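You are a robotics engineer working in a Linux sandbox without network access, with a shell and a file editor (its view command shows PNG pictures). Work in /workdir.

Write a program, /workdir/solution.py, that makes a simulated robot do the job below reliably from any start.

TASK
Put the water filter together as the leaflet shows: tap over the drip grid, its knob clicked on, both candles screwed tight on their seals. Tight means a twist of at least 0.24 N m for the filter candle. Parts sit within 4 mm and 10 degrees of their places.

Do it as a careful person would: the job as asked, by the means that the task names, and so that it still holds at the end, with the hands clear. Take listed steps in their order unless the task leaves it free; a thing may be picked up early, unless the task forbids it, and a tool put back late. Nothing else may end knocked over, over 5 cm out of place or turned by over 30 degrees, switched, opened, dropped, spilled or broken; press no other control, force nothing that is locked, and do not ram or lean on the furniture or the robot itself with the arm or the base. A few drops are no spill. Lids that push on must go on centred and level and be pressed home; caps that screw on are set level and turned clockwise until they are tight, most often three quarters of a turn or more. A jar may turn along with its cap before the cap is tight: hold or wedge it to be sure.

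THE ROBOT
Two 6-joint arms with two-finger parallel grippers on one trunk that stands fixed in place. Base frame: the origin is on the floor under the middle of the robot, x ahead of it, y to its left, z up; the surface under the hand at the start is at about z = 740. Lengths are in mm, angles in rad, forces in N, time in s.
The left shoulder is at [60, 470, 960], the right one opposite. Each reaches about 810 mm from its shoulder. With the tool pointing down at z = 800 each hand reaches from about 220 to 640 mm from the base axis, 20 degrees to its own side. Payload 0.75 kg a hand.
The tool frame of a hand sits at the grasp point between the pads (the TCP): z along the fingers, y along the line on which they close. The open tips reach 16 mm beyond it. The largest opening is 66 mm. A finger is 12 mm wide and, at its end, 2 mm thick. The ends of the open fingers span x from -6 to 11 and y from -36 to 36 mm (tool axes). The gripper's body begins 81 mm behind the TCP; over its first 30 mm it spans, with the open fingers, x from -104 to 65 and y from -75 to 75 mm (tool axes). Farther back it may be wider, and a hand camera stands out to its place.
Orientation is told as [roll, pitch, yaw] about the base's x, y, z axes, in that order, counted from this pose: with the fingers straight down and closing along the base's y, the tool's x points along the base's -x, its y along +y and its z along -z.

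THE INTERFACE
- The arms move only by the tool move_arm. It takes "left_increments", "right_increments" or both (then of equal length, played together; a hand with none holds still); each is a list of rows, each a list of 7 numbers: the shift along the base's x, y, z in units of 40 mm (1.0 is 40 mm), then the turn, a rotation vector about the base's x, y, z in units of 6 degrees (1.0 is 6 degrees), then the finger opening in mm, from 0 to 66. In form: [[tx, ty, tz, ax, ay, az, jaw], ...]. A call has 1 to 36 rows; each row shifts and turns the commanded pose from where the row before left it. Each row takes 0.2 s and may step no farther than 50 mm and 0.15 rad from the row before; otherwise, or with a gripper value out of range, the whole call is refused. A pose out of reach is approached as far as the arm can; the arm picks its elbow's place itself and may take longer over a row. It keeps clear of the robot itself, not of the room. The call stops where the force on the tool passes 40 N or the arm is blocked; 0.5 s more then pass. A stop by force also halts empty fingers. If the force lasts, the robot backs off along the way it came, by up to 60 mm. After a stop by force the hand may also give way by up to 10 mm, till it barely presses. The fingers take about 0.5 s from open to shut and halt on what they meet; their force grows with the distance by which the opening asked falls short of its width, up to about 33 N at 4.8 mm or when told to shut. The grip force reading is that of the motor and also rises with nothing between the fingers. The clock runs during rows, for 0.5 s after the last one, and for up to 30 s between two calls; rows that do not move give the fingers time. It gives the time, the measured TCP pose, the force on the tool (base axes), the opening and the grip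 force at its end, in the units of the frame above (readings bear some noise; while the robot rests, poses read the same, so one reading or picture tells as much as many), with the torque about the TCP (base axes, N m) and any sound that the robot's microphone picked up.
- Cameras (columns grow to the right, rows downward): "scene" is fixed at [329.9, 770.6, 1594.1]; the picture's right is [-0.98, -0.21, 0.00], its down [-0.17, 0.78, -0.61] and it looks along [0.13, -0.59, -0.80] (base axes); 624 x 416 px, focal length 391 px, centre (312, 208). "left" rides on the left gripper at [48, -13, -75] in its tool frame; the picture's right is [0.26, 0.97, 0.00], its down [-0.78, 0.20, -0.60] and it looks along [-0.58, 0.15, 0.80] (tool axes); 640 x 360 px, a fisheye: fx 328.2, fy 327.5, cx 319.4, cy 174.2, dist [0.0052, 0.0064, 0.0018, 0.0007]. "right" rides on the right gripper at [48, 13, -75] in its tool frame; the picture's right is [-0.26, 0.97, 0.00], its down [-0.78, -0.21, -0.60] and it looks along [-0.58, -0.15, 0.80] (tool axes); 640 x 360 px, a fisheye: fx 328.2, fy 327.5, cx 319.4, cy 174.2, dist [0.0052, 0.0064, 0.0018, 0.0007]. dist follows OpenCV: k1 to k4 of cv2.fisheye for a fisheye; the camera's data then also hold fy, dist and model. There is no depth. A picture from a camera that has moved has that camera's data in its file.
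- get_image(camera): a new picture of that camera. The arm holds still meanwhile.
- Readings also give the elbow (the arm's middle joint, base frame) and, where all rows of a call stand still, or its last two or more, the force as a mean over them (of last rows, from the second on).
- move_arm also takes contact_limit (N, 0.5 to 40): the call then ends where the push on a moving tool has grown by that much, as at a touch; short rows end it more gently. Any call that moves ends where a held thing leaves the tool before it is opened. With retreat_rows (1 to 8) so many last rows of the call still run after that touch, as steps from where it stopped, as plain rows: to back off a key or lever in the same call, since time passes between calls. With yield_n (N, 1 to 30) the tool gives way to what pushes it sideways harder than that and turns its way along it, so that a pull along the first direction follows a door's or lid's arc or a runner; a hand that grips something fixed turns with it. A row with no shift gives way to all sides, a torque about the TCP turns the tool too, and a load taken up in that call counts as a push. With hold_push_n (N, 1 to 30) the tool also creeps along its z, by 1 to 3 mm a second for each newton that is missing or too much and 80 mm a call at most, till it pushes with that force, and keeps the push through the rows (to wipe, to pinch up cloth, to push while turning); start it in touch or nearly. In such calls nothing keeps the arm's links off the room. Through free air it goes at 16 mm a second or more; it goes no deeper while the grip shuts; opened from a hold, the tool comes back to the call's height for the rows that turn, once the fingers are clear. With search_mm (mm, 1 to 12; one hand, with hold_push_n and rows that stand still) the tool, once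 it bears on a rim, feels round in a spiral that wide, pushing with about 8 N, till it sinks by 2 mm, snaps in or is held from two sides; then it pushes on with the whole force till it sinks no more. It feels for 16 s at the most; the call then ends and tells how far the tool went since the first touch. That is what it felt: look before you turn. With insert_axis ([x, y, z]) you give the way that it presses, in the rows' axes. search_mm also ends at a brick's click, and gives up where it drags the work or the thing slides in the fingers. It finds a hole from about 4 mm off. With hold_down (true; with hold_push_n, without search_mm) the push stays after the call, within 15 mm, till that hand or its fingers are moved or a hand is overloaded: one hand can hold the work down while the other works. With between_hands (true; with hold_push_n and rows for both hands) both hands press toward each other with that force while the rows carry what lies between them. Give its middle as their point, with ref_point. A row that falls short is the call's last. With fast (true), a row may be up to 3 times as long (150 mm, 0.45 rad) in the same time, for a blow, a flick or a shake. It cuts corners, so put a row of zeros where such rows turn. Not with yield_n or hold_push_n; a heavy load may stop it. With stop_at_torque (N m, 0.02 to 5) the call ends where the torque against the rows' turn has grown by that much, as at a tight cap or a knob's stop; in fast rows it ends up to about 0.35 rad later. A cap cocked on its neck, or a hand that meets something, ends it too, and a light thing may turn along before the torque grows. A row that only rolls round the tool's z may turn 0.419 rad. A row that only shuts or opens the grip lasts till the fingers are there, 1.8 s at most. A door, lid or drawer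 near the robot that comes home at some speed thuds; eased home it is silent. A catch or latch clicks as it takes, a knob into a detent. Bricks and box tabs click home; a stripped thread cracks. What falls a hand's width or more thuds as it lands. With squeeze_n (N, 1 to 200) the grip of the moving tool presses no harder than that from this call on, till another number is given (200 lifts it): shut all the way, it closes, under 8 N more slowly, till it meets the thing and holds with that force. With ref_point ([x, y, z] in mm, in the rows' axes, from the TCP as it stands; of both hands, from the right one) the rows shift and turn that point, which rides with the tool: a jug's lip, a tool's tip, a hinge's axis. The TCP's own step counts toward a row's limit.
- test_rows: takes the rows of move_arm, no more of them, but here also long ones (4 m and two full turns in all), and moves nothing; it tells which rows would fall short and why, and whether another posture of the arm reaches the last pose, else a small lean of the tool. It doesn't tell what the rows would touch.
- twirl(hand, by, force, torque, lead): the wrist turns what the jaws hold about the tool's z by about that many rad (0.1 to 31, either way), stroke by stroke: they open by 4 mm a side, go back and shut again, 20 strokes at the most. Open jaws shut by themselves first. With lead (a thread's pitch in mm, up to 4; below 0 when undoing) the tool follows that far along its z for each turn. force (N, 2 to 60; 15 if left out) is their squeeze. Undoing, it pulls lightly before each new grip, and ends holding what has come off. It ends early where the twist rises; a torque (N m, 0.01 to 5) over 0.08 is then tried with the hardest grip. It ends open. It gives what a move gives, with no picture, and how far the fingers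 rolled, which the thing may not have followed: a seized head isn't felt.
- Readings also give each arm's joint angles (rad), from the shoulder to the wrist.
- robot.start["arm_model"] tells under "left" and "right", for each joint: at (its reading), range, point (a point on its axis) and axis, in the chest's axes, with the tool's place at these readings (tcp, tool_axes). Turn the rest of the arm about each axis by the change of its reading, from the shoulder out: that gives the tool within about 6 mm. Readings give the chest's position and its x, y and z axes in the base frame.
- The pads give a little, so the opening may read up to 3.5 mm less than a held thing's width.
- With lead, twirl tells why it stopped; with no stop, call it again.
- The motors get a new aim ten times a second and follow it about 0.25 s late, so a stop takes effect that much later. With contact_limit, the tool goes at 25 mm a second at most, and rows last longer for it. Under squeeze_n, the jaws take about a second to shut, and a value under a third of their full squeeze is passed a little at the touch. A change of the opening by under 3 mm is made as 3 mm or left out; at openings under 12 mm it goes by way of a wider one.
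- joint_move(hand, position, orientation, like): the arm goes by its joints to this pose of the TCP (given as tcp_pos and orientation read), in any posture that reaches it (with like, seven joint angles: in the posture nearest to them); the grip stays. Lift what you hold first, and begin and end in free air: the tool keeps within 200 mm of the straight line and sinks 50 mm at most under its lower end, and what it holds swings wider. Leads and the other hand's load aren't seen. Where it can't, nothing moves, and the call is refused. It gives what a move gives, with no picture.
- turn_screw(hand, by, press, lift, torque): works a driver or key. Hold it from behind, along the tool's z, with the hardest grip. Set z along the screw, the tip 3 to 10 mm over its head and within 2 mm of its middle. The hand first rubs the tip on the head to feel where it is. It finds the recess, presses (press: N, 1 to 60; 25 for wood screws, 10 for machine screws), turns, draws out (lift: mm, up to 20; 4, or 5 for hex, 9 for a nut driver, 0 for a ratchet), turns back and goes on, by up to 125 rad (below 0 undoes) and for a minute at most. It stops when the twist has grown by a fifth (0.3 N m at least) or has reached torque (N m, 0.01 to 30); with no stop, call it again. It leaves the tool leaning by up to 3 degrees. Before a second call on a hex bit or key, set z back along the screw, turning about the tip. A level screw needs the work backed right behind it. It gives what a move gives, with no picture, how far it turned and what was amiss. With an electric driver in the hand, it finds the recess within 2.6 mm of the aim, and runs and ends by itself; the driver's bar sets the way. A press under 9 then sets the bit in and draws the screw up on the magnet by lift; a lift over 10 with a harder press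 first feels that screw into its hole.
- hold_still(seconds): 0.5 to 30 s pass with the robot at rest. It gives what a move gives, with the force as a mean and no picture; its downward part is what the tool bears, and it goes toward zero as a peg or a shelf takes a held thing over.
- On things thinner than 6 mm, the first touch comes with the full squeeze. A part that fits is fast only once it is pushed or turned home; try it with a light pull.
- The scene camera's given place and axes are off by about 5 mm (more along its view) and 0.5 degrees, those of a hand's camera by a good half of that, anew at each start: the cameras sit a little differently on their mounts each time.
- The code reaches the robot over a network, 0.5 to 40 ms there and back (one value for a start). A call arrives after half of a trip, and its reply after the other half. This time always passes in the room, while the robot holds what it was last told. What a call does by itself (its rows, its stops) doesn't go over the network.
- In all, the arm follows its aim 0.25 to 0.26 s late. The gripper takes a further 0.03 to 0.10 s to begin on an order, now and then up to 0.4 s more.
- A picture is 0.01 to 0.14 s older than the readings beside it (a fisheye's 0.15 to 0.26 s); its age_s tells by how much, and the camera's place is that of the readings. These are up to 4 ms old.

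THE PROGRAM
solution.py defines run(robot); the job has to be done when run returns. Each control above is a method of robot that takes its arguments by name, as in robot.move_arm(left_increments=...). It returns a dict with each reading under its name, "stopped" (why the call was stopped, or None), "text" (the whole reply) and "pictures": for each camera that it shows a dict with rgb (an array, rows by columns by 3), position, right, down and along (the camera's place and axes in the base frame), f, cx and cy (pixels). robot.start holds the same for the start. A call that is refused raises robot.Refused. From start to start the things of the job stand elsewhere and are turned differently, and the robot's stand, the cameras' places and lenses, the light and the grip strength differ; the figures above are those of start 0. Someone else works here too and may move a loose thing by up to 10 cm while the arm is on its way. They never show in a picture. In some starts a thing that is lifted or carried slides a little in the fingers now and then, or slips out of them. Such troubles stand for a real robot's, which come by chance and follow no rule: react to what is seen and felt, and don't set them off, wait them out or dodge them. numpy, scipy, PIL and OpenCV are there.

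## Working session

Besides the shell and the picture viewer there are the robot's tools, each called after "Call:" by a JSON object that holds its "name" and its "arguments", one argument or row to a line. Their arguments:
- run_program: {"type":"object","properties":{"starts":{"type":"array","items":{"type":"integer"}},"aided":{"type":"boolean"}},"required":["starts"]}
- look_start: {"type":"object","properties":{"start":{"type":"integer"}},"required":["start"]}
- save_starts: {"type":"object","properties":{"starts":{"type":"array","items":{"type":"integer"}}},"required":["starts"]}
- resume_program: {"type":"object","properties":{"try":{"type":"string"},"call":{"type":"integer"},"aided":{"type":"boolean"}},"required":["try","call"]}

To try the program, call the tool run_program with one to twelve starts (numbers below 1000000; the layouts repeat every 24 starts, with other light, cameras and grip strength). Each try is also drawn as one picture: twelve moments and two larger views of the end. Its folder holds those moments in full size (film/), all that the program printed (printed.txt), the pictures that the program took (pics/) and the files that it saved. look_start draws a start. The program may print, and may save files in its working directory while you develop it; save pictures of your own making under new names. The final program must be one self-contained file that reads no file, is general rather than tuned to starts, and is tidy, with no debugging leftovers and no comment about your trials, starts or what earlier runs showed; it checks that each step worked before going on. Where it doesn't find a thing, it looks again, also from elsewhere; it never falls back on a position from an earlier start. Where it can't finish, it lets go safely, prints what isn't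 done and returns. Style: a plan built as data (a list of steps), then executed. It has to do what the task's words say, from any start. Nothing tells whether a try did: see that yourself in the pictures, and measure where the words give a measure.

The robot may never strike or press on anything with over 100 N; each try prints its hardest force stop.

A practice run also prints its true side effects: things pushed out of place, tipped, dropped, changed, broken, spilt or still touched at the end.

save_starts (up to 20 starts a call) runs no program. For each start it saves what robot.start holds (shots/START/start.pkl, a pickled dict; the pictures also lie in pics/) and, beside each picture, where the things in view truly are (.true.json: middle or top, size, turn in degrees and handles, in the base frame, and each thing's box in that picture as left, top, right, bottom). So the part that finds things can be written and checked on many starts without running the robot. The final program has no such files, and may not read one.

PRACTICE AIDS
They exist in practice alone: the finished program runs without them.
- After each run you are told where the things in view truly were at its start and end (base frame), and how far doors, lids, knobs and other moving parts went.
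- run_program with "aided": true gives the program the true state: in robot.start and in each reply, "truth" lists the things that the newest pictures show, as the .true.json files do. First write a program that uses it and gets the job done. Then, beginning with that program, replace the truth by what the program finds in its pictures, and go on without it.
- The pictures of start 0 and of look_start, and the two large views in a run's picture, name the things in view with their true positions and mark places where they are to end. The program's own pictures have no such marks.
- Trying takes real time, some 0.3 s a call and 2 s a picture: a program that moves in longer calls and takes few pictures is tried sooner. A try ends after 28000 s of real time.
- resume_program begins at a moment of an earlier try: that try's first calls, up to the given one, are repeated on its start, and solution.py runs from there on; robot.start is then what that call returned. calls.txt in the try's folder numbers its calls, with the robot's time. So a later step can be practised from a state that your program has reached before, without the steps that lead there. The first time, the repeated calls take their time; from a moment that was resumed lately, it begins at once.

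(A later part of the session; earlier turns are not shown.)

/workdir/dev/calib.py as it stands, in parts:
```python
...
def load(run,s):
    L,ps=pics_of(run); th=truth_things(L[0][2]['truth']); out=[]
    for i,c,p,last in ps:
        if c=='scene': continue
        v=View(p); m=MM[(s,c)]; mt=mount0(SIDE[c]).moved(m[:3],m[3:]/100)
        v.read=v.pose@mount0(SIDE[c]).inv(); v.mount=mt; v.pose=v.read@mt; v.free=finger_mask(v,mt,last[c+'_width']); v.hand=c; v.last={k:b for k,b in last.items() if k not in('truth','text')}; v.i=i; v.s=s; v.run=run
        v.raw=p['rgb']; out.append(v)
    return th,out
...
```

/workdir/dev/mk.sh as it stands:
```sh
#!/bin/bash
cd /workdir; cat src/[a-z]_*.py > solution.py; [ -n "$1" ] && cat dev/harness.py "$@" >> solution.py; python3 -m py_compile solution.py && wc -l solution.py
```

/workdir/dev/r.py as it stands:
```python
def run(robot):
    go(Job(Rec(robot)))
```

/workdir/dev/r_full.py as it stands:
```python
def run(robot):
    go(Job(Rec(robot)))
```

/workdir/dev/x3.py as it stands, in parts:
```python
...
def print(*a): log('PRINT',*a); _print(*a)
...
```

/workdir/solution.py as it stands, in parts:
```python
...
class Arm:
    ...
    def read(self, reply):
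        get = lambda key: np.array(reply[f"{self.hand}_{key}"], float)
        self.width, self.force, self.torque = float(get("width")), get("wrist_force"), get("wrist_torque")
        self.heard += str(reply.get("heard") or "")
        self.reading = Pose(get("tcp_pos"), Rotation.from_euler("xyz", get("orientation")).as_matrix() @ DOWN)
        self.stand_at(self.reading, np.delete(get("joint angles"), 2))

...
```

```bash
cd /workdir; grep -v "^ \[" runs/051_start4010/dev.txt | cut -c1-190 | sed -n 10,40p; cp dev/r_full.py dev/r.py; dev/mk.sh; rm -rf dev/src_bak11; cp -r src dev/src_bak11; md5sum solution.py; python3 -m pyflakes solution.py 2>&1 | head; grep -n "open(\|pickle\|truth\|import os" solution.py
```

```text
  46 #26   mv l 4 [389  93 777] err [ 0.8 -0.   0. ] [-1  0  1 -1 -5  1] F [ 0 -1 -1] w 66.1  
  48 #27   mv l 3 [388  93 765] err [0.4 0.1 0. ] [-1  1 -1  0  1  0] F [-5  5 -1] w 66.1  
  52 #29   mv l 4 [389  92 788] err [ 0.5 -1.4 -0.6] [ 1  4 -4  2 -2 -2] F [ 7 -9 -2] w 58.1  
  54 #30   look14 left [-0.1 -0.7  0.2] [-1.  0. -1.] grid*:142/0.69 m1.1 e-6.1,2.3,0.1; stand:76/0.68/a42 m0.0 e-3.3,3.5,0.3 y0.4; candle 2:20/0.72 m0.4 e-2.7,4.1,-0.0
  61 #31   mv l 24 [507 108 798] err [1.4 0.6 2.9] [-3 -5  0  2  1 -4] F [-14  12  -1] w 58.1  
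  64 #32   look15 left [ 0.2  0.3 -0.9] [1. 2. 1.] stand:249/0.44 m0.1 e-3.4,3.4,0.3 y0.4; grid*:168/0.69 m0.5 e-6.1,3.8,1.0
  66 #33   mv l 4 [515 105 785] err [-0.6 -1.3  0.1] [ 1  2 -5  5  4  2] F [-3  4 -1] w 58.1  
  68 #34   look16 left [ 0.4 -0.1  0.1] [-1. -1.  0.] stand:216/0.50/a60 m0.1 e-3.4,3.5,0.3 y0.4; grid*:169/0.76 m0.1 e-5.9,4.8,1.4
  70 #35   mv l 1 [514 105 782] err [-0.7  0.9 -2.9] [ 1  1  9 -4 -9  5] F [ 0  2 -2] w 58.1  
  71 #36   mv l 1 [514 105 783] err [-0.  -0.1  1.1] [ 1  0 -4 -1  6 -3] F [-3  2 -1] w 58.1  
  71 #36 offered [ 0.4 14. ]
  71 #36 LOWER grid [[ 0.97 -0.26  0.  ]
  80 #37   mv l 26 [514 105 770] err [ 0.7 -1.   2.1] [-1  0 -7  4  6  1] F [ 17 -13  -3] w 58.1 push 
  80 #37 lowered [0.9 2.8]
  80 #37 LEAVE grid
  91 #39   mv l 7 [515 103 819] err [ 0.2  0.1 -3.5] [ 0  8 -4 -1 -1  2] F [ 15 -12  -2] w 66.1  
  91 #39 STUDY grid left
  94 #40   look17 left [ 0.5 -0.1  0.5] [-2. -2. -1.] stand:345/0.38 m1.9 e-3.6,4.6,0.4 y-0.9; grid:99/0.79 m4.9 e-5.5,4.3,0.7; candle 1:34/0.33 m0.3 e-3.8,1.6,-0.0
  94 #40 FAULT grid 0.69 [3.1 0.6] tilt 0.011 yaw -153.8
  94 #40    TRUE filter stand [601.0, 86.0, 776.0] -100.0 0 [740.0, 812.0]
  94 #40    TRUE drip grid [509.0, 102.0, 755.0] 67.0 0 [746.0, 764.0]
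  94 #40 === STATE 40 before step 2
  96 #41    TRUE filter stand [601.0, 86.0, 776.0] -100.0 0 [740.0, 812.0]
  96 #41    TRUE drip grid [509.0, 102.0, 755.0] 67.0 0 [746.0, 764.0]
  96 #41    TRUE tap tank [658.0, 353.0, 799.0] -88.0 0 [740.0, 858.0]
  96 #41    TRUE stone cage [488.0, 316.0, 774.0] 90.0 0 [740.0, 808.0]
  96 #41    TRUE middle dish [406.0, 457.0, 756.0] 94.0 0 [740.0, 772.0]
  96 #41    TRUE carbon cartridge [603.0, 539.0, 765.0] 105.0 0 [740.0, 791.0]
  96 #41    TRUE candle tank [664.0, -157.0, 788.0] -90.0 0 [740.0, 836.0]
  96 #41    TRUE filter lid [450.0, -264.0, 762.0] 104.0 0 [740.0, 785.0]
  96 #41    TRUE rubber seal [376.0, 15.0, 744.0] 86.0 0 [740.0, 749.0]
2396 solution.py
55cf12a65ea220c5eeef3db3c9dd5d9f  solution.py
python3.13: No module named pyflakes
```

Call:
{"name": "run_program", "arguments": {
  "starts": [6012,6013,6014,6015,6016,6017,6018,6019,6020,6021,6022,6023],
  "aided": false
}}

```text
start 6012: the program ran to its end; ended at 1352 s after 611 calls; force stops 0; side effects: none; picture: runs/052_start6012/film.png
truly, at the start (base frame, mm): filter stand middle [599.0, 105.0, 776.0], turned -76.0 degrees; drip grid middle [383.0, 177.0, 749.0], turned 90.0 degrees; tap tank middle [656.0, 337.0, 799.0], turned -93.0 degrees; stone cage middle [483.0, 319.0, 774.0], turned 71.0 degrees; middle dish middle [414.0, 503.0, 756.0], turned 90.0 degrees; carbon cartridge middle [622.0, 483.0, 765.0], turned 93.0 degrees; candle tank middle [664.0, -148.0, 788.0], turned -82.0 degrees; filter lid middle [444.0, -279.0, 762.0], turned 91.0 degrees; rubber seal middle [389.0, 75.0, 744.0], turned 76.0 degrees; rubber seal middle [367.0, -49.0, 744.0], turned 53.0 degrees; tap knob middle [399.0, 267.0, 749.0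], turned 69.0 degrees; filter candle middle [471.0, -92.0, 776.0], turned 90.0 degrees; filter candle middle [581.0, -298.0, 776.0], turned 83.0 degrees
truly, at the end (base frame, mm): filter stand middle [347.0, -140.0, 776.0], turned -78.0 degrees; drip grid middle [254.0, -161.0, 755.0], turned 98.0 degrees; tap tank middle [354.0, -139.0, 861.0], turned -80.0 degrees; stone cage middle [379.0, -135.0, 848.0], turned 41.0 degrees; middle dish middle [379.0, -135.0, 928.0], turned -74.0 degrees; carbon cartridge middle [378.0, -135.0, 909.0], turned 88.0 degrees; candle tank middle [378.0, -136.0, 983.0], turned -76.0 degrees; filter lid middle [379.0, -137.0, 1045.0], turned 90.0 degrees; rubber seal middle [388.0, -177.0, 951.0], turned -178.0 degrees; tap knob middle [253.0, -156.0, 859.0], turned 114.0 degrees; filter candle middle [388.0, -177.0, 992.0], turned 125.0 degrees; filter candle middle [367.0, -95.0, 992.0], turned 93.0 degrees
The candle 1 is tight, at a twist of 0.46 N m.
Trouble in 'set a candle on the second stud': the right hand was stopped in row 1 (right hand): the held thing left the tool; the commanded pose is now the measured one
The candle 2 is tight, at a twist of 0.49 N m.
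The water filter is put together.

start 6013: the program ran to its end; ended at 1271 s after 592 calls; force stops 0; side effects: none; picture: runs/052_start6013/film.png
truly, at the start (base frame, mm): filter stand middle [617.0, 101.0, 776.0], turned -100.0 degrees; drip grid middle [353.0, 116.0, 749.0], turned 92.0 degrees; tap tank middle [656.0, 335.0, 799.0], turned -91.0 degrees; stone cage middle [486.0, 289.0, 774.0], turned 115.0 degrees; middle dish middle [401.0, 457.0, 756.0], turned 89.0 degrees; carbon cartridge middle [560.0, 526.0, 765.0], turned 101.0 degrees; candle tank middle [679.0, -158.0, 788.0], turned -94.0 degrees; filter lid middle [445.0, -287.0, 762.0], turned 98.0 degrees; rubber seal middle [368.0, 29.0, 744.0], turned 76.0 degrees; rubber seal middle [395.0, -49.0, 744.0], turned 119.0 degrees; tap knob middle [357.0, 221.0, 749.0], turned 59.0 degrees; filter candle middle [480.0, -92.0, 776.0], turned 107.0 degrees; filter candle middle [599.0, -314.0, 776.0], turned 75.0 degrees
truly, at the end (base frame, mm): filter stand middle [344.0, -128.0, 776.0], turned -95.0 degrees; drip grid middle [249.0, -119.0, 755.0], turned 87.0 degrees; tap tank middle [351.0, -130.0, 861.0], turned -94.0 degrees; stone cage middle [377.0, -132.0, 848.0], turned 110.0 degrees; middle dish middle [376.0, -133.0, 928.0], turned -61.0 degrees; carbon cartridge middle [377.0, -134.0, 909.0], turned 100.0 degrees; candle tank middle [376.0, -134.0, 983.0], turned -93.0 degrees; filter lid middle [375.0, -134.0, 1045.0], turned 98.0 degrees; rubber seal middle [373.0, -176.0, 951.0], turned -165.0 degrees; tap knob middle [249.0, -123.0, 859.0], turned 121.0 degrees; filter candle middle [373.0, -176.0, 992.0], turned 100.0 degrees; filter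 candle middle [378.0, -92.0, 992.0], turned 68.0 degrees
Trouble in 'draw the stand within reach of both hands': the cage is not where it was
The candle 1 is tight, at a twist of 0.46 N m.
The candle 2 is tight, at a twist of 0.48 N m.
The water filter is put together.

start 6014: the program ran to its end; ended at 1744 s after 776 calls; force stops 1, the hardest at 40 N; side effects: none; picture: runs/052_start6014/film.png
truly, at the start (base frame, mm): filter stand middle [561.0, 289.0, 776.0], turned -87.0 degrees; drip grid middle [349.0, 234.0, 749.0], turned 91.0 degrees; tap tank middle [599.0, 495.0, 799.0], turned -90.0 degrees; stone cage middle [397.0, 438.0, 774.0], turned 88.0 degrees; middle dish middle [372.0, 602.0, 756.0], turned 79.0 degrees; carbon cartridge middle [556.0, 672.0, 765.0], turned 108.0 degrees; candle tank middle [616.0, 67.0, 788.0], turned -96.0 degrees; filter lid middle [366.0, -146.0, 762.0], turned 100.0 degrees; rubber seal middle [340.0, 143.0, 744.0], turned 81.0 degrees; rubber seal middle [358.0, 5.0, 744.0], turned 105.0 degrees; tap knob middle [392.0, 315.0, 749.0], turned 115.0 degrees; filter candle middle [466.0, 105.0, 776.0], turned 96.0 degrees; filter candle middle [671.0, -157.0, 776.0], turned 62.0 degrees
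truly, at the end (base frame, mm): filter stand middle [341.0, -138.0, 776.0], turned -86.0 degrees; drip grid middle [247.0, -143.0, 755.0], turned 101.0 degrees; tap tank middle [350.0, -138.0, 861.0], turned -84.0 degrees; stone cage middle [376.0, -134.0, 848.0], turned 68.0 degrees; middle dish middle [376.0, -136.0, 928.0], turned -145.0 degrees; candle tank middle [377.0, -138.0, 983.0], turned -87.0 degrees; filter lid middle [377.0, -139.0, 1045.0], turned 84.0 degrees; tap knob middle [248.0, -148.0, 859.0], turned 161.0 degrees; filter candle middle [375.0, -96.0, 992.0], turned 84.0 degrees; washed cover middle [360.0, -845.0, 764.0], turned 90.0 degrees
Trouble in 'set the stone cage in the tap tank': the right hand was stopped in row 8 (right hand): the held thing left the tool; the commanded pose is now the measured one
Trouble in 'put a seal on the second stud': the right hand was stopped in row 6 (right hand): the force on the tool passed its limit at 40 N (the readings are from after the stop); the commanded pose is now the measured one
The candle 1 is tight, at a twist of 0.44 N m.
The candle 2 is tight, at a twist of 0.47 N m.
The water filter is put together.

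start 6015: the program ran to its end; ended at 1290 s after 589 calls; force stops 0; side effects: none; picture: runs/052_start6015/film.png
truly, at the start (base frame, mm): filter stand middle [595.0, 117.0, 776.0], turned -99.0 degrees; drip grid middle [377.0, 169.0, 749.0], turned 119.0 degrees; tap tank middle [653.0, 343.0, 799.0], turned -88.0 degrees; stone cage middle [485.0, 298.0, 774.0], turned 87.0 degrees; middle dish middle [427.0, 469.0, 756.0], turned 94.0 degrees; carbon cartridge middle [635.0, 490.0, 765.0], turned 72.0 degrees; candle tank middle [643.0, -159.0, 788.0], turned -87.0 degrees; filter lid middle [404.0, -241.0, 762.0], turned 93.0 degrees; rubber seal middle [344.0, 60.0, 744.0], turned 51.0 degrees; rubber seal middle [376.0, -85.0, 744.0], turned 57.0 degrees; tap knob middle [418.0, 243.0, 749.0], turned 100.0 degrees; filter candle middle [482.0, -64.0, 776.0], turned 57.0 degrees; filter candle middle [637.0, -326.0, 776.0], turned 59.0 degrees
truly, at the end (base frame, mm): filter stand middle [337.0, -127.0, 776.0], turned -101.0 degrees; drip grid middle [244.0, -108.0, 755.0], turned 130.0 degrees; tap tank middle [345.0, -126.0, 861.0], turned -105.0 degrees; stone cage middle [369.0, -133.0, 848.0], turned 67.0 degrees; middle dish middle [369.0, -132.0, 928.0], turned -57.0 degrees; carbon cartridge middle [369.0, -132.0, 909.0], turned 70.0 degrees; candle tank middle [368.0, -132.0, 983.0], turned -102.0 degrees; filter lid middle [367.0, -132.0, 1045.0], turned 93.0 degrees; tap knob middle [246.0, -99.0, 859.0], turned 108.0 degrees; filter candle middle [376.0, -91.0, 992.0], turned 49.0 degrees; filter candle middle [359.0, -173.0, 992.0], turned 91.0 degrees
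The candle 1 is tight, at a twist of 0.52 N m.
The candle 2 is tight, at a twist of 0.53 N m.
The water filter is put together.

start 6016: the program ran to its end; ended at 1211 s after 559 calls; force stops 0; side effects: none; picture: runs/052_start6016/film.png
truly, at the start (base frame, mm): filter stand middle [631.0, 123.0, 776.0], turned -86.0 degrees; drip grid middle [362.0, 188.0, 749.0], turned 74.0 degrees; tap tank middle [660.0, 361.0, 799.0], turned -92.0 degrees; stone cage middle [485.0, 290.0, 774.0], turned 64.0 degrees; middle dish middle [407.0, 453.0, 756.0], turned 88.0 degrees; carbon cartridge middle [638.0, 544.0, 765.0], turned 73.0 degrees; candle tank middle [661.0, -144.0, 788.0], turned -91.0 degrees; filter lid middle [433.0, -254.0, 762.0], turned 94.0 degrees; rubber seal middle [353.0, 43.0, 744.0], turned 69.0 degrees; rubber seal middle [426.0, -30.0, 744.0], turned 55.0 degrees; tap knob middle [408.0, 270.0, 749.0], turned 60.0 degrees; filter candle middle [506.0, -104.0, 776.0], turned 86.0 degrees; filter candle middle [590.0, -303.0, 776.0], turned 98.0 degrees
truly, at the end (base frame, mm): filter stand middle [346.0, -131.0, 776.0], turned -84.0 degrees; drip grid middle [252.0, -142.0, 755.0], turned 69.0 degrees; tap tank middle [353.0, -129.0, 861.0], turned -85.0 degrees; stone cage middle [379.0, -127.0, 848.0], turned 63.0 degrees; middle dish middle [380.0, -126.0, 928.0], turned -63.0 degrees; carbon cartridge middle [380.0, -126.0, 909.0], turned 72.0 degrees; candle tank middle [379.0, -126.0, 983.0], turned -86.0 degrees; filter lid middle [380.0, -125.0, 1045.0], turned 94.0 degrees; rubber seal middle [382.0, -167.0, 951.0], turned -21.0 degrees; tap knob middle [252.0, -138.0, 859.0], turned 105.0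 degrees; filter candle middle [382.0, -168.0, 992.0], turned 95.0 degrees; filter candle middle [376.0, -84.0, 992.0], turned 104.0 degrees
The candle 1 is tight, at a twist of 0.49 N m.
The candle 2 is tight, at a twist of 0.49 N m.
The water filter is put together.

start 6017: the program ran to its end; ended at 1422 s after 649 calls; force stops 0; side effects: none; picture: runs/052_start6017/film.png
truly, at the start (base frame, mm): filter stand middle [574.0, 63.0, 776.0], turned -94.0 degrees; drip grid middle [365.0, 110.0, 749.0], turned 56.0 degrees; tap tank middle [667.0, 312.0, 799.0], turned -87.0 degrees; stone cage middle [475.0, 289.0, 774.0], turned 68.0 degrees; middle dish middle [404.0, 440.0, 756.0], turned 89.0 degrees; carbon cartridge middle [731.0, 468.0, 765.0], turned 120.0 degrees; candle tank middle [681.0, -167.0, 788.0], turned -90.0 degrees; filter lid middle [421.0, -263.0, 762.0], turned 88.0 degrees; rubber seal middle [332.0, -2.0, 744.0], turned 89.0 degrees; rubber seal middle [367.0, -131.0, 744.0], turned 116.0 degrees; tap knob middle [394.0, 188.0, 749.0], turned 116.0 degrees; filter candle middle [450.0, -120.0, 776.0], turned 110.0 degrees; filter candle middle [605.0, -313.0, 776.0], turned 94.0 degrees
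truly, at the end (base frame, mm): filter stand middle [341.0, -125.0, 776.0], turned -95.0 degrees; drip grid middle [247.0, -117.0, 755.0], turned 70.0 degrees; tap tank middle [349.0, -124.0, 861.0], turned -96.0 degrees; stone cage middle [375.0, -127.0, 848.0], turned 37.0 degrees; middle dish middle [375.0, -125.0, 928.0], turned -65.0 degrees; carbon cartridge middle [375.0, -125.0, 909.0], turned 85.0 degrees; candle tank middle [375.0, -126.0, 983.0], turned -91.0 degrees; filter lid middle [376.0, -127.0, 1045.0], turned 86.0 degrees; tap knob middle [248.0, -112.0, 859.0], turned 160.0 degrees; filter candle middle [376.0, -84.0, 992.0], turned 127.0 degrees; filter candle middle [375.0, -168.0, 992.0], turned 111.0 degrees
Trouble in 'draw the stand within reach of both hands': the lid is not where it was
The candle 1 is tight, at a twist of 0.57 N m.
The candle 2 is tight, at a twist of 0.59 N m.
Trouble in 'put the lid on': the right hand was stopped in row 7 (right hand): the held thing left the tool; the commanded pose is now the measured one
The water filter is put together.

start 6018: the program ran to its end; ended at 1516 s after 691 calls; force stops 0; side effects: none; picture: runs/052_start6018/film.png
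truly, at the start (base frame, mm): filter stand middle [584.0, 140.0, 776.0], turned -102.0 degrees; drip grid middle [378.0, 248.0, 749.0], turned 72.0 degrees; tap tank middle [606.0, 393.0, 799.0], turned -92.0 degrees; stone cage middle [391.0, 344.0, 774.0], turned 71.0 degrees; middle dish middle [374.0, 492.0, 756.0], turned 91.0 degrees; carbon cartridge middle [603.0, 570.0, 765.0], turned 107.0 degrees; candle tank middle [641.0, -106.0, 788.0], turned -92.0 degrees; filter lid middle [389.0, -201.0, 762.0], turned 92.0 degrees; rubber seal middle [305.0, 125.0, 744.0], turned 65.0 degrees; rubber seal middle [281.0, -15.0, 744.0], turned 77.0 degrees; tap knob middle [307.0, 278.0, 749.0], turned 109.0 degrees; filter candle middle [395.0, -47.0, 776.0], turned 86.0 degrees; filter candle middle [533.0, -270.0, 776.0], turned 83.0 degrees
truly, at the end (base frame, mm): filter stand middle [346.0, -125.0, 776.0], turned -102.0 degrees; drip grid middle [254.0, -104.0, 755.0], turned 66.0 degrees; tap tank middle [353.0, -129.0, 861.0], turned -101.0 degrees; stone cage middle [379.0, -134.0, 848.0], turned 60.0 degrees; middle dish middle [378.0, -135.0, 928.0], turned -119.0 degrees; carbon cartridge middle [378.0, -136.0, 909.0], turned 107.0 degrees; candle tank middle [378.0, -136.0, 983.0], turned -102.0 degrees; filter lid middle [379.0, -137.0, 1045.0], turned 93.0 degrees; tap knob middle [253.0, -109.0, 859.0], turned 174.0 degrees; filter candle middle [369.0, -177.0, 992.0], turned 95.0 degrees; filter candle middle [387.0, -95.0, 992.0], turned 75.0 degrees
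Trouble in 'draw the stand within reach of both hands': the right hand was stopped in row 8 (right hand): the held thing left the tool; the commanded pose is now the measured one
Trouble in 'set the middle dish on the tap tank': the left hand was stopped in row 7 (left hand): the held thing left the tool; the commanded pose is now the measured one
The candle 1 is tight, at a twist of 0.49 N m.
Trouble in 'set a candle on the second stud': the right hand was stopped in row 7 (right hand): the held thing left the tool; the commanded pose is now the measured one
The candle 2 is tight, at a twist of 0.51 N m.
The water filter is put together.

start 6019: the program ran to its end; ended at 1242 s after 578 calls; force stops 0; side effects: none; picture: runs/052_start6019/film.png
truly, at the start (base frame, mm): filter stand middle [577.0, 70.0, 776.0], turned -88.0 degrees; drip grid middle [357.0, 178.0, 749.0], turned 86.0 degrees; tap tank middle [649.0, 345.0, 799.0], turned -90.0 degrees; stone cage middle [451.0, 294.0, 774.0], turned 66.0 degrees; middle dish middle [430.0, 462.0, 756.0], turned 84.0 degrees; carbon cartridge middle [713.0, 491.0, 765.0], turned 123.0 degrees; candle tank middle [667.0, -153.0, 788.0], turned -91.0 degrees; filter lid middle [424.0, -300.0, 762.0], turned 78.0 degrees; rubber seal middle [387.0, -21.0, 744.0], turned 100.0 degrees; rubber seal middle [419.0, -143.0, 744.0], turned 95.0 degrees; tap knob middle [367.0, 284.0, 749.0], turned 108.0 degrees; filter candle middle [515.0, -119.0, 776.0], turned 82.0 degrees; filter candle middle [612.0, -345.0, 776.0], turned 56.0 degrees
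truly, at the end (base frame, mm): filter stand middle [349.0, -129.0, 776.0], turned -91.0 degrees; drip grid middle [255.0, -127.0, 755.0], turned 82.0 degrees; tap tank middle [357.0, -128.0, 861.0], turned -91.0 degrees; stone cage middle [383.0, -128.0, 848.0], turned 65.0 degrees; middle dish middle [383.0, -128.0, 928.0], turned -84.0 degrees; carbon cartridge middle [383.0, -128.0, 909.0], turned 85.0 degrees; candle tank middle [382.0, -128.0, 983.0], turned -95.0 degrees; filter lid middle [383.0, -128.0, 1045.0], turned 78.0 degrees; rubber seal middle [378.0, -169.0, 951.0], turned 162.0 degrees; tap knob middle [255.0, -126.0, 859.0], turned 153.0 degrees; filter candle middle [379.0, -169.0, 992.0], turned 89.0 degrees; filter candle middle [385.0, -86.0, 992.0], turned 42.0 degrees
Trouble in 'click the knob on the tap': the knob is not where it was
The candle 1 is tight, at a twist of 0.54 N m.
The candle 2 is tight, at a twist of 0.55 N m.
The water filter is put together.

start 6020: the program ran to its end; ended at 1280 s after 585 calls; force stops 0; side effects: none; picture: runs/052_start6020/film.png
truly, at the start (base frame, mm): filter stand middle [560.0, 121.0, 776.0], turned -97.0 degrees; drip grid middle [368.0, 223.0, 749.0], turned 100.0 degrees; tap tank middle [662.0, 342.0, 799.0], turned -89.0 degrees; stone cage middle [466.0, 297.0, 774.0], turned 119.0 degrees; middle dish middle [425.0, 504.0, 756.0], turned 88.0 degrees; carbon cartridge middle [603.0, 487.0, 765.0], turned 121.0 degrees; candle tank middle [650.0, -147.0, 788.0], turned -86.0 degrees; filter lid middle [424.0, -255.0, 762.0], turned 92.0 degrees; rubber seal middle [343.0, 55.0, 744.0], turned 64.0 degrees; rubber seal middle [335.0, -101.0, 744.0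], turned 123.0 degrees; tap knob middle [393.0, 370.0, 749.0], turned 61.0 degrees; filter candle middle [494.0, -73.0, 776.0], turned 112.0 degrees; filter candle middle [592.0, -345.0, 776.0], turned 55.0 degrees
truly, at the end (base frame, mm): filter stand middle [336.0, -134.0, 776.0], turned -97.0 degrees; drip grid middle [242.0, -122.0, 755.0], turned 100.0 degrees; tap tank middle [344.0, -135.0, 861.0], turned -98.0 degrees; stone cage middle [369.0, -139.0, 848.0], turned 121.0 degrees; middle dish middle [370.0, -138.0, 928.0], turned -78.0 degrees; carbon cartridge middle [370.0, -138.0, 909.0], turned 120.0 degrees; candle tank middle [369.0, -139.0, 983.0], turned -97.0 degrees; filter lid middle [370.0, -139.0, 1045.0], turned 91.0 degrees; rubber seal middle [364.0, -181.0, 951.0], turned -179.0 degrees; tap knob middle [243.0, -120.0, 859.0], turned 107.0 degrees; filter candle middle [364.0, -181.0, 992.0], turned 102.0 degrees; filter candle middle [374.0, -97.0, 992.0], turned 46.0 degrees
The candle 1 is tight, at a twist of 0.57 N m.
The candle 2 is tight, at a twist of 0.55 N m.
The water filter is put together.

start 6021: the program ran to its end; ended at 1296 s after 596 calls; force stops 0; side effects: none; picture: runs/052_start6021/film.png
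truly, at the start (base frame, mm): filter stand middle [618.0, 108.0, 776.0], turned -85.0 degrees; drip grid middle [364.0, 110.0, 749.0], turned 56.0 degrees; tap tank middle [657.0, 339.0, 799.0], turned -95.0 degrees; stone cage middle [467.0, 317.0, 774.0], turned 74.0 degrees; middle dish middle [411.0, 486.0, 756.0], turned 86.0 degrees; carbon cartridge middle [572.0, 534.0, 765.0], turned 111.0 degrees; candle tank middle [658.0, -164.0, 788.0], turned -88.0 degrees; filter lid middle [425.0, -251.0, 762.0], turned 92.0 degrees; rubber seal middle [442.0, 25.0, 744.0], turned 108.0 degrees; rubber seal middle [369.0, 5.0, 744.0], turned 89.0 degrees; tap knob middle [408.0, 182.0, 749.0], turned 82.0 degrees; filter candle middle [442.0, -63.0, 776.0], turned 96.0 degrees; filter candle middle [640.0, -328.0, 776.0], turned 90.0 degrees
truly, at the end (base frame, mm): filter stand middle [345.0, -131.0, 776.0], turned -85.0 degrees; drip grid middle [251.0, -140.0, 755.0], turned 84.0 degrees; tap tank middle [353.0, -133.0, 861.0], turned -83.0 degrees; stone cage middle [378.0, -129.0, 848.0], turned 75.0 degrees; middle dish middle [378.0, -131.0, 928.0], turned -82.0 degrees; carbon cartridge middle [378.0, -131.0, 909.0], turned 110.0 degrees; candle tank middle [378.0, -132.0, 983.0], turned -85.0 degrees; filter lid middle [378.0, -133.0, 1045.0], turned 92.0 degrees; tap knob middle [251.0, -146.0, 859.0], turned 127.0 degrees; filter candle middle [374.0, -90.0, 992.0], turned 98.0 degrees; filter candle middle [381.0, -174.0, 992.0], turned 128.0 degrees
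Trouble in 'set the middle dish on the tap tank': the left hand was stopped in row 6 (left hand): the held thing left the tool; the commanded pose is now the measured one
The candle 1 is tight, at a twist of 0.49 N m.
The candle 2 is tight, at a twist of 0.61 N m.
The water filter is put together.

start 6022: the program ran to its end; ended at 1408 s after 648 calls; force stops 0; side effects: none; picture: runs/052_start6022/film.png
truly, at the start (base frame, mm): filter stand middle [593.0, 109.0, 776.0], turned -86.0 degrees; drip grid middle [396.0, 190.0, 749.0], turned 114.0 degrees; tap tank middle [672.0, 343.0, 799.0], turned -91.0 degrees; stone cage middle [498.0, 333.0, 774.0], turned 75.0 degrees; middle dish middle [421.0, 489.0, 756.0], turned 94.0 degrees; carbon cartridge middle [603.0, 511.0, 765.0], turned 80.0 degrees; candle tank middle [671.0, -138.0, 788.0], turned -100.0 degrees; filter lid middle [425.0, -292.0, 762.0], turned 100.0 degrees; rubber seal middle [395.0, 97.0, 744.0], turned 88.0 degrees; rubber seal middle [420.0, -90.0, 744.0], turned 95.0 degrees; tap knob middle [346.0, 288.0, 749.0], turned 101.0 degrees; filter candle middle [496.0, -111.0, 776.0], turned 91.0 degrees; filter candle middle [639.0, -311.0, 776.0], turned 76.0 degrees
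truly, at the end (base frame, mm): filter stand middle [343.0, -142.0, 776.0], turned -89.0 degrees; drip grid middle [249.0, -143.0, 755.0], turned 139.0 degrees; tap tank middle [351.0, -142.0, 861.0], turned -87.0 degrees; stone cage middle [376.0, -141.0, 848.0], turned 76.0 degrees; middle dish middle [376.0, -141.0, 928.0], turned -101.0 degrees; carbon cartridge middle [377.0, -141.0, 909.0], turned 80.0 degrees; candle tank middle [376.0, -142.0, 983.0], turned -93.0 degrees; filter lid middle [377.0, -142.0, 1045.0], turned 100.0 degrees; rubber seal middle [374.0, -183.0, 951.0], turned 127.0 degrees; tap knob middle [249.0, -147.0, 859.0], turned 163.0 degrees; filter candle middle [374.0, -184.0, 992.0], turned 112.0 degrees; filter candle middle [378.0, -100.0, 992.0], turned 95.0 degrees
Trouble in 'put a seal on the first stud': the lid is not where it was
The candle 1 is tight, at a twist of 0.45 N m.
The candle 2 is tight, at a twist of 0.53 N m.
The water filter is put together.

start 6023: the program ran to its end; ended at 1205 s after 554 calls; force stops 0; side effects: none; picture: runs/052_start6023/film.png
truly, at the start (base frame, mm): filter stand middle [572.0, 68.0, 776.0], turned -90.0 degrees; drip grid middle [342.0, 209.0, 749.0], turned 81.0 degrees; tap tank middle [667.0, 359.0, 799.0], turned -86.0 degrees; stone cage middle [490.0, 298.0, 774.0], turned 125.0 degrees; middle dish middle [431.0, 460.0, 756.0], turned 83.0 degrees; carbon cartridge middle [683.0, 528.0, 765.0], turned 116.0 degrees; candle tank middle [675.0, -164.0, 788.0], turned -93.0 degrees; filter lid middle [435.0, -296.0, 762.0], turned 80.0 degrees; rubber seal middle [514.0, -98.0, 744.0], turned 50.0 degrees; rubber seal middle [358.0, 6.0,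 744.0], turned 57.0 degrees; tap knob middle [421.0, 203.0, 749.0], turned 106.0 degrees; filter candle middle [442.0, -91.0, 776.0], turned 81.0 degrees; filter candle middle [597.0, -327.0, 776.0], turned 86.0 degrees
truly, at the end (base frame, mm): filter stand middle [343.0, -135.0, 776.0], turned -92.0 degrees; drip grid middle [249.0, -132.0, 755.0], turned 93.0 degrees; tap tank middle [352.0, -134.0, 861.0], turned -93.0 degrees; stone cage middle [378.0, -136.0, 848.0], turned 126.0 degrees; middle dish middle [379.0, -137.0, 928.0], turned -82.0 degrees; carbon cartridge middle [379.0, -137.0, 909.0], turned 86.0 degrees; candle tank middle [378.0, -138.0, 983.0], turned -92.0 degrees; filter lid middle [379.0, -138.0, 1045.0], turned 80.0 degrees; rubber seal middle [377.0, -179.0, 951.0], turned 132.0 degrees; tap knob middle [250.0, -130.0, 859.0], turned 153.0 degrees; filter candle middle [377.0, -179.0, 992.0], turned 83.0 degrees; filter candle middle [379.0, -96.0, 992.0], turned 92.0 degrees
Trouble in 'draw the stand within reach of both hands': the candle 2 is not where it was
The candle 1 is tight, at a twist of 0.51 N m.
The candle 2 is tight, at a twist of 0.45 N m.
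The water filter is put together.
```

View /workdir/runs/052_start6014/film.png

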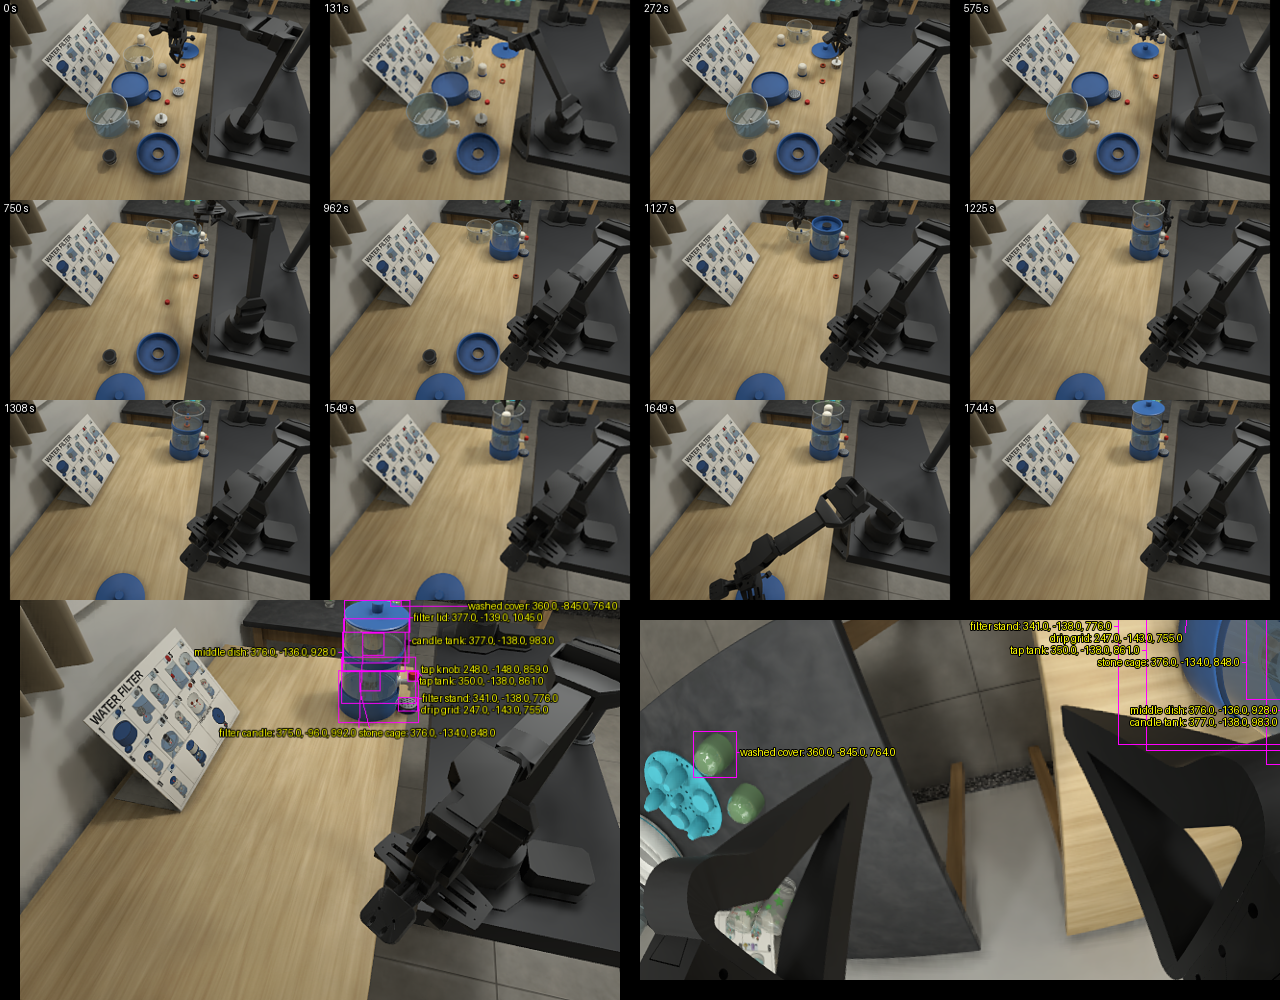

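```bash
cd /workdir; ls runs/052_start6014/pics | grep png | tail -95 | tr '\n' ' '; echo; sed -n 480,620p runs/052_start6014/calls.txt | sed 's/ s move_arm/m/; s/ s get_image/I/; s/ s joint_move/J/' | tr '\n' ';'
```

```text
417_scene.png 422_right.png 424_right.png 426_right.png 433_right.png 434_scene.png 438_left.png 439_scene.png 444_left.png 447_left.png 449_left.png 458_left.png 459_scene.png 462_left.png 463_scene.png 469_left.png 472_left.png 474_left.png 482_left.png 483_scene.png 487_right.png 488_scene.png 495_right.png 497_right.png 499_right.png 508_right.png 509_scene.png 511_right.png 512_scene.png 519_right.png 522_right.png 524_right.png 533_right.png 534_scene.png 536_right.png 537_scene.png 547_scene.png 549_right.png 551_right.png 552_scene.png 557_right.png 560_right.png 562_right.png 571_right.png 572_scene.png 574_right.png 575_scene.png 582_right.png 585_right.png 587_right.png 595_right.png 596_scene.png 598_right.png 606_right.png 614_right.png 623_right.png 652_right.png 653_scene.png 655_right.png 656_scene.png 662_right.png 665_right.png 667_right.png 672_right.png 673_scene.png 675_right.png 683_right.png 689_right.png 699_right.png 726_right.png 727_scene.png 729_right.png 731_right.png 735_left.png 737_left.png 741_right.png 749_right.png 751_right.png 753_right.png 757_left.png 760_left.png 761_scene.png 764_left.png 765_scene.png 772_left.png 775_left.png 776_scene.png 780_left.png 786_right.png 787_scene.png 795_right.png 797_right.png 799_right.png 805_right.png 806_scene.png 
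480 1168.1I;481 1175.1m;482 1175.2I;483 1175.3I;484 1177.7m;485 1179.2m;486 1181.1m;487 1182.4m;488 1185.0m;489 1186.9m;490 1187.0I;491 1195.3m;492 1196.0m;493 1196.1I;494 1198.2m;495 1198.2I;496 1199.9m;497 1202.6m;498 1204.6m;499 1206.7m;500 1209.0m;501 1210.4m;502 1213.9m;503 1217.1m;504 1217.1I;505 1217.6I;506 1225.1m;507 1225.1I;508 1225.5I;509 1228.2m;510 1229.8m;511 1231.5m;512 1233.3m;513 1235.2m;514 1238.2m;515 1238.9J;516 1244.1m;517 1244.8J;518 1244.9I;519 1249.9m;520 1249.9I;521 1257.1m;522 1257.1I;523 1257.3I;524 1259.9m;525 1261.7m;526 1264.8m;527 1266.7m;528 1266.8I;529 1275.2m;530 1276.1m;531 1276.1I;532 1278.6m;533 1278.7I;534 1280.8m;535 1282.3m;536 1285.3m;537 1287.2m;538 1289.2m;539 1291.5m;540 1295.1m;541 1298.2m;542 1298.3I;543 1299.0I;544 1307.9m;545 1308.0I;546 1308.2I;547 1311.0m;548 1312.4m;549 1313.7m;550 1315.8m;551 1317.4m;552 1319.3m;553 1319.4I;554 1327.9m;555 1329.2m;556 1329.2I;557 1331.6m;558 1331.7I;559 1333.6m;560 1334.9m;561 1336.2m;562 1337.6m;563 1340.1m;564 1342.1m;565 1344.4m;566 1344.5I;567 1344.8I;568 1352.5m;569 1352.5I;570 1354.5m;571 1356.6m;572 1358.2m;573 1360.1m;574 1363.8m;575 1365.8m;576 1369.6m;577 1369.6I;578 1371.6m;579 1373.0m;580 1374.5m;581 1376.5m;582 1380.2m;583 1382.1m;584 1385.9m;585 1385.9I;586 1388.0m;587 1389.9m;588 1392.2m;589 1394.2m;590 1395.3m;591 1396.1m;592 1397.8m;593 1401.5m;594 1401.6I;595 1403.4m;596 1404.8m;597 1406.3m;598 1408.3m;599 1409.2m;600 1409.9m;601 1410.7m;602 1411.4m;603 1412.2m;604 1412.9m;605 1413.7m;606 1414.5m;607 1415.2m;608 1415.9m;609 1416.9m;610 1417.6m;611 1418.3m;612 1419.1m;613 1419.9m;614 1420.7m;615 1421.4m;616 1422.1m;617 1422.9m;618 1423.6m;619 1424.3m;620 1426.3m;
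```

```bash
cd /workdir; python3 - <<'EOF'
import cv2,numpy as np,json
n=['482_left','536_right','547_scene','551_right','571_right','731_right']
ims=[cv2.resize(cv2.imread(f'runs/052_start6014/pics/{k}.png'),(640,380)) for k in n]
for i,k in zip(ims,n): cv2.putText(i,k,(5,20),0,0.7,(0,255,255),2)
cv2.imwrite('/tmp/ov.png',np.vstack([np.hstack(ims[:3]),np.hstack(ims[3:])]))
for k in ['536_right','551_right','557_right']: d=json.load(open(f'runs/052_start6014/pics/{k}.json')); print(k,d['position'],d['along'])
EOF
```

```text
536_right [230.9, -373.3, 868.0] [0.4903, 0.1004, -0.8657]
551_right [230.9, -373.5, 867.7] [0.4918, 0.1016, -0.8647]
557_right [236.5, -371.1, 857.4] [0.5074, 0.111, -0.8545]
```

View /tmp/ov.png

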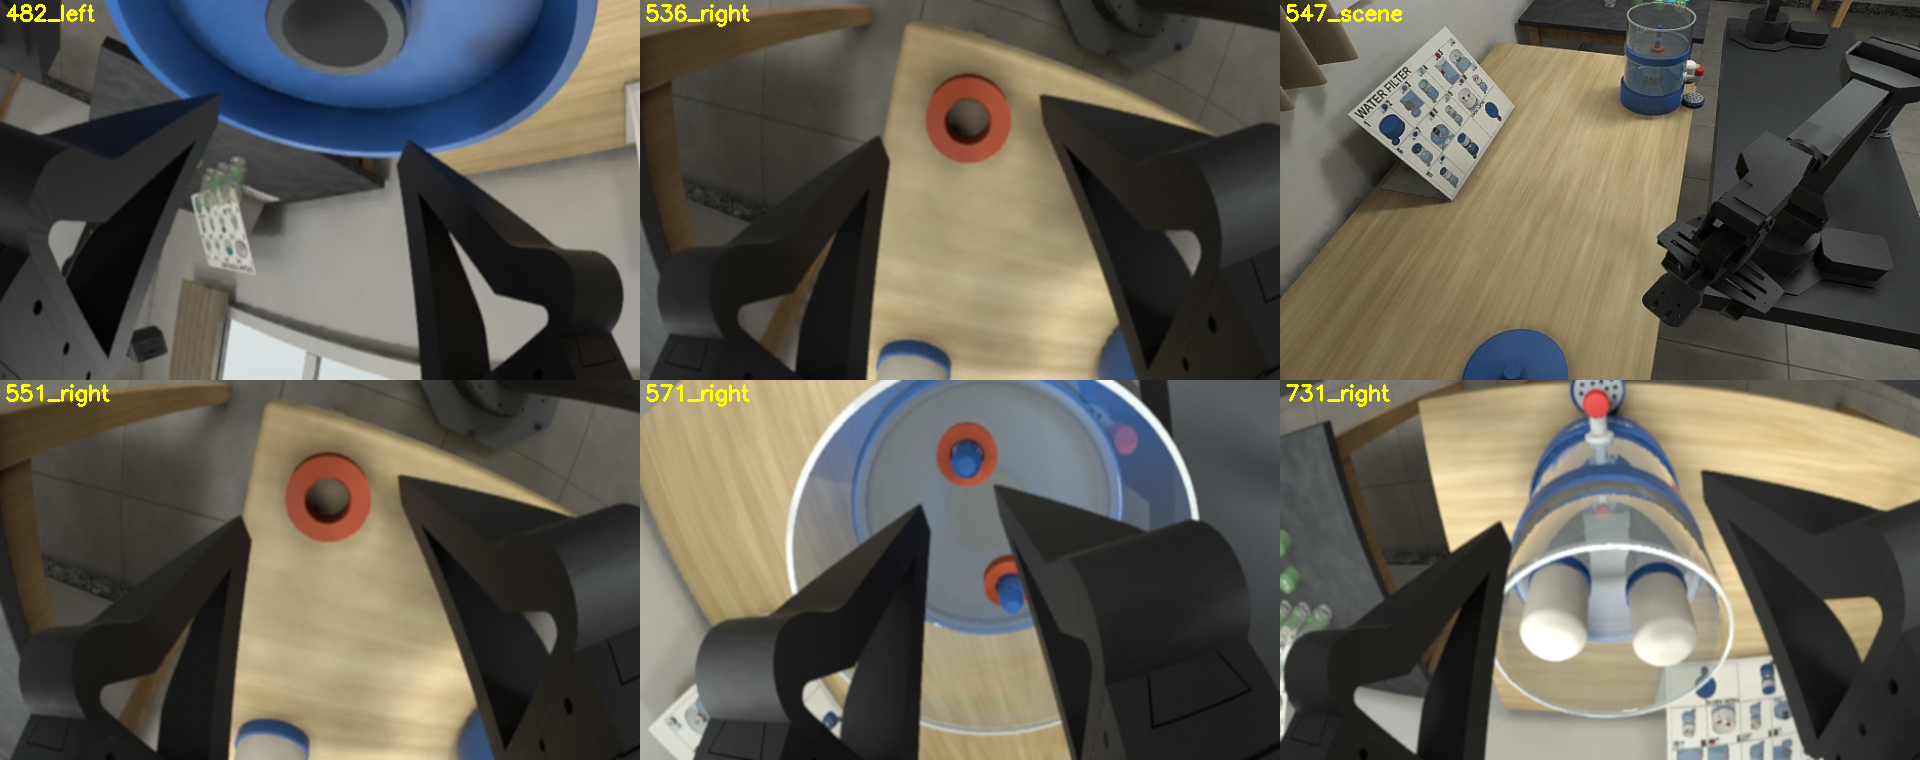

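```bash
cd /workdir; cat > /tmp/chk.py <<'EOF'
import numpy as np
D={6012:[(347,-140,-78),(254,-161),(354,-139,-80),(379,-135),(379,-135),(378,-135),(378,-136,-76),(379,-137),(253,-156),(388,-177),(367,-95)],
6013:[(344,-128,-95),(249,-119),(351,-130,-94),(377,-132),(376,-133),(377,-134),(376,-134,-93),(375,-134),(249,-123),(373,-176),(378,-92)],
6014:[(341,-138,-86),(247,-143),(350,-138,-84),(376,-134),(376,-136),(np.nan,np.nan),(377,-138,-87),(377,-139),(248,-148),(375,-96),(np.nan,np.nan)],
6015:[(337,-127,-101),(244,-108),(345,-126,-105),(369,-133),(369,-132),(369,-132),(368,-132,-102),(367,-132),(246,-99),(376,-91),(359,-173)],
6016:[(346,-131,-84),(252,-142),(353,-129,-85),(379,-127),(380,-126),(380,-126),(379,-126,-86),(380,-125),(252,-138),(382,-168),(376,-84)],
6017:[(341,-125,-95),(247,-117),(349,-124,-96),(375,-127),(375,-125),(375,-125),(375,-126,-91),(376,-127),(248,-112),(376,-84),(375,-168)],
6018:[(346,-125,-102),(254,-104),(353,-129,-101),(379,-134),(378,-135),(378,-136),(378,-136,-102),(379,-137),(253,-109),(369,-177),(387,-95)],
6019:[(349,-129,-91),(255,-127),(357,-128,-91),(383,-128),(383,-128),(383,-128),(382,-128,-95),(383,-128),(255,-126),(379,-169),(385,-86)],
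6020:[(336,-134,-97),(242,-122),(344,-135,-98),(369,-139),(370,-138),(370,-138),(369,-139,-97),(370,-139),(243,-120),(364,-181),(374,-97)],
6021:[(345,-131,-85),(251,-140),(353,-133,-83),(378,-129),(378,-131),(378,-131),(378,-132,-85),(378,-133),(251,-146),(374,-90),(381,-174)],
6022:[(343,-142,-89),(249,-143),(351,-142,-87),(376,-141),(376,-141),(377,-141),(376,-142,-93),(377,-142),(249,-147),(374,-184),(378,-100)],
6023:[(343,-135,-92),(249,-132),(352,-134,-93),(378,-136),(379,-137),(379,-137),(378,-138,-92),(379,-138),(250,-130),(377,-179),(379,-96)]}
u=lambda a:np.array([np.cos(np.radians(a)),np.sin(np.radians(a))]); n=np.linalg.norm
print('start  grid tank(mid) cage dish cart ctank lid knob candles | yaw tank, ctank   (mm from the seat on the part that takes it)')
for k,(s,g,t,cg,d,ca,ct,l,kn,c1,c2) in D.items():
    S=np.array(s[:2])-34*u(s[2]-90); T=np.array(t[:2])-26*u(t[2]-90); C=np.array(ct[:2]); d=np.array(d)
    e=[n(g-S-128.3*u(s[2]-90)),n(T-S),n(t[:2]-S-26*u(s[2]-90)),n(cg-T),n(d-T),n(ca-d),n(C-d),n(l-C),n(kn-T-128.3*u(t[2]-90))]+[min(n(c-C-z*42*u(ct[2])) for z in(1,-1)) for c in(c1,c2)]
    print(k,np.round(e,1),t[2]-s[2],ct[2]-s[2])
EOF
python3 /tmp/chk.py; md5sum solution.py runs/052_start6012/solution.py; cp solution.py dev/solution_052.py; grep -n -i -E "\b(start [0-9]|trial|debug|todo|earlier run|practice|truth|pickle)\b|open\(" solution.py; grep -n "print(" solution.py; mkdir -p /tmp/iso && cp solution.py /tmp/iso && cd /tmp/iso && python3 -c "import solution; print(len(solution.PLAN),'steps')"
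```

```text
start  grid tank(mid) cage dish cart ctank lid knob candles | yaw tank, ctank   (mm from the seat on the part that takes it)
6012 [1.6 1.7 1.1 0.8 0.8 1.  1.4 1.4 0.8 0.3 0.9] -2 2
6013 [1.3 1.3 1.6 0.2 1.5 1.4 1.  1.  0.1 0.8 0.2] 1 2
6014 [1.6 1.  1.2 1.3 0.7 nan 2.2 1.  0.7 0.2 nan] 2 -1
6015 [1.1 0.8 2.5 1.1 1.3 0.  1.  1.  0.6 0.7 0.3] -4 -1
6016 [1.2 1.2 1.5 0.3 1.3 0.  1.  1.4 0.9 0.1 0.1] -1 -2
6017 [0.2 1.2 1.7 0.3 1.7 0.  1.  1.4 1.5 0.3 0.7] -1 4
6018 [1.4 2.  2.5 0.5 1.2 1.  1.  1.4 0.6 0.3 0.3] 1 0
6019 [0.5 1.1 1.1 0.5 0.5 0.  1.  1.  0.4 1.1 0.7] 0 -4
6020 [0.6 0.5 0.1 0.8 0.7 0.  1.4 1.  0.8 0.3 0.3] -1 0
6021 [0.8 1.8 2.7 1.2 1.4 0.  1.  1.  0.7 0.4 0.7] 2 0
6022 [0.7 0.8 0.1 1.  1.  1.  1.  1.  0.4 0.2 0.2] 2 -4
6023 [0.4 1.3 1.6 0.6 1.9 0.  1.4 1.  1.4 1.1 0.5] -1 0
55cf12a65ea220c5eeef3db3c9dd5d9f  solution.py
55cf12a65ea220c5eeef3db3c9dd5d9f  runs/052_start6012/solution.py
1090:    return max(trials, key=lambda trial: trial[0].samples * trial[0].match / (trial[0].samples + 6))[1]
1117:    return weigh(charts, find.kind, max(trials, key=lambda trial: trial[0].aside)[1], bodies)
2296:        print(f"The {part} is tight, at a twist of {twist:.2f} N m.")
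2352:                print(f"Trouble in '{step.text}': {error}")
2360:                print(f"Trouble in standing down: {error}")
2394:            print("Not done: " + "; ".join(later.text for later in PLAN[k:]) + ".")
2396:    print("The water filter is put together.")
20 steps
```

```bash
cd /workdir && md5sum solution.py runs/052_start6012/solution.py && python3 -c "import ast;ast.parse(open('solution.py').read());print('parses')"
```

```text
55cf12a65ea220c5eeef3db3c9dd5d9f  solution.py
55cf12a65ea220c5eeef3db3c9dd5d9f  runs/052_start6012/solution.py
parses
```

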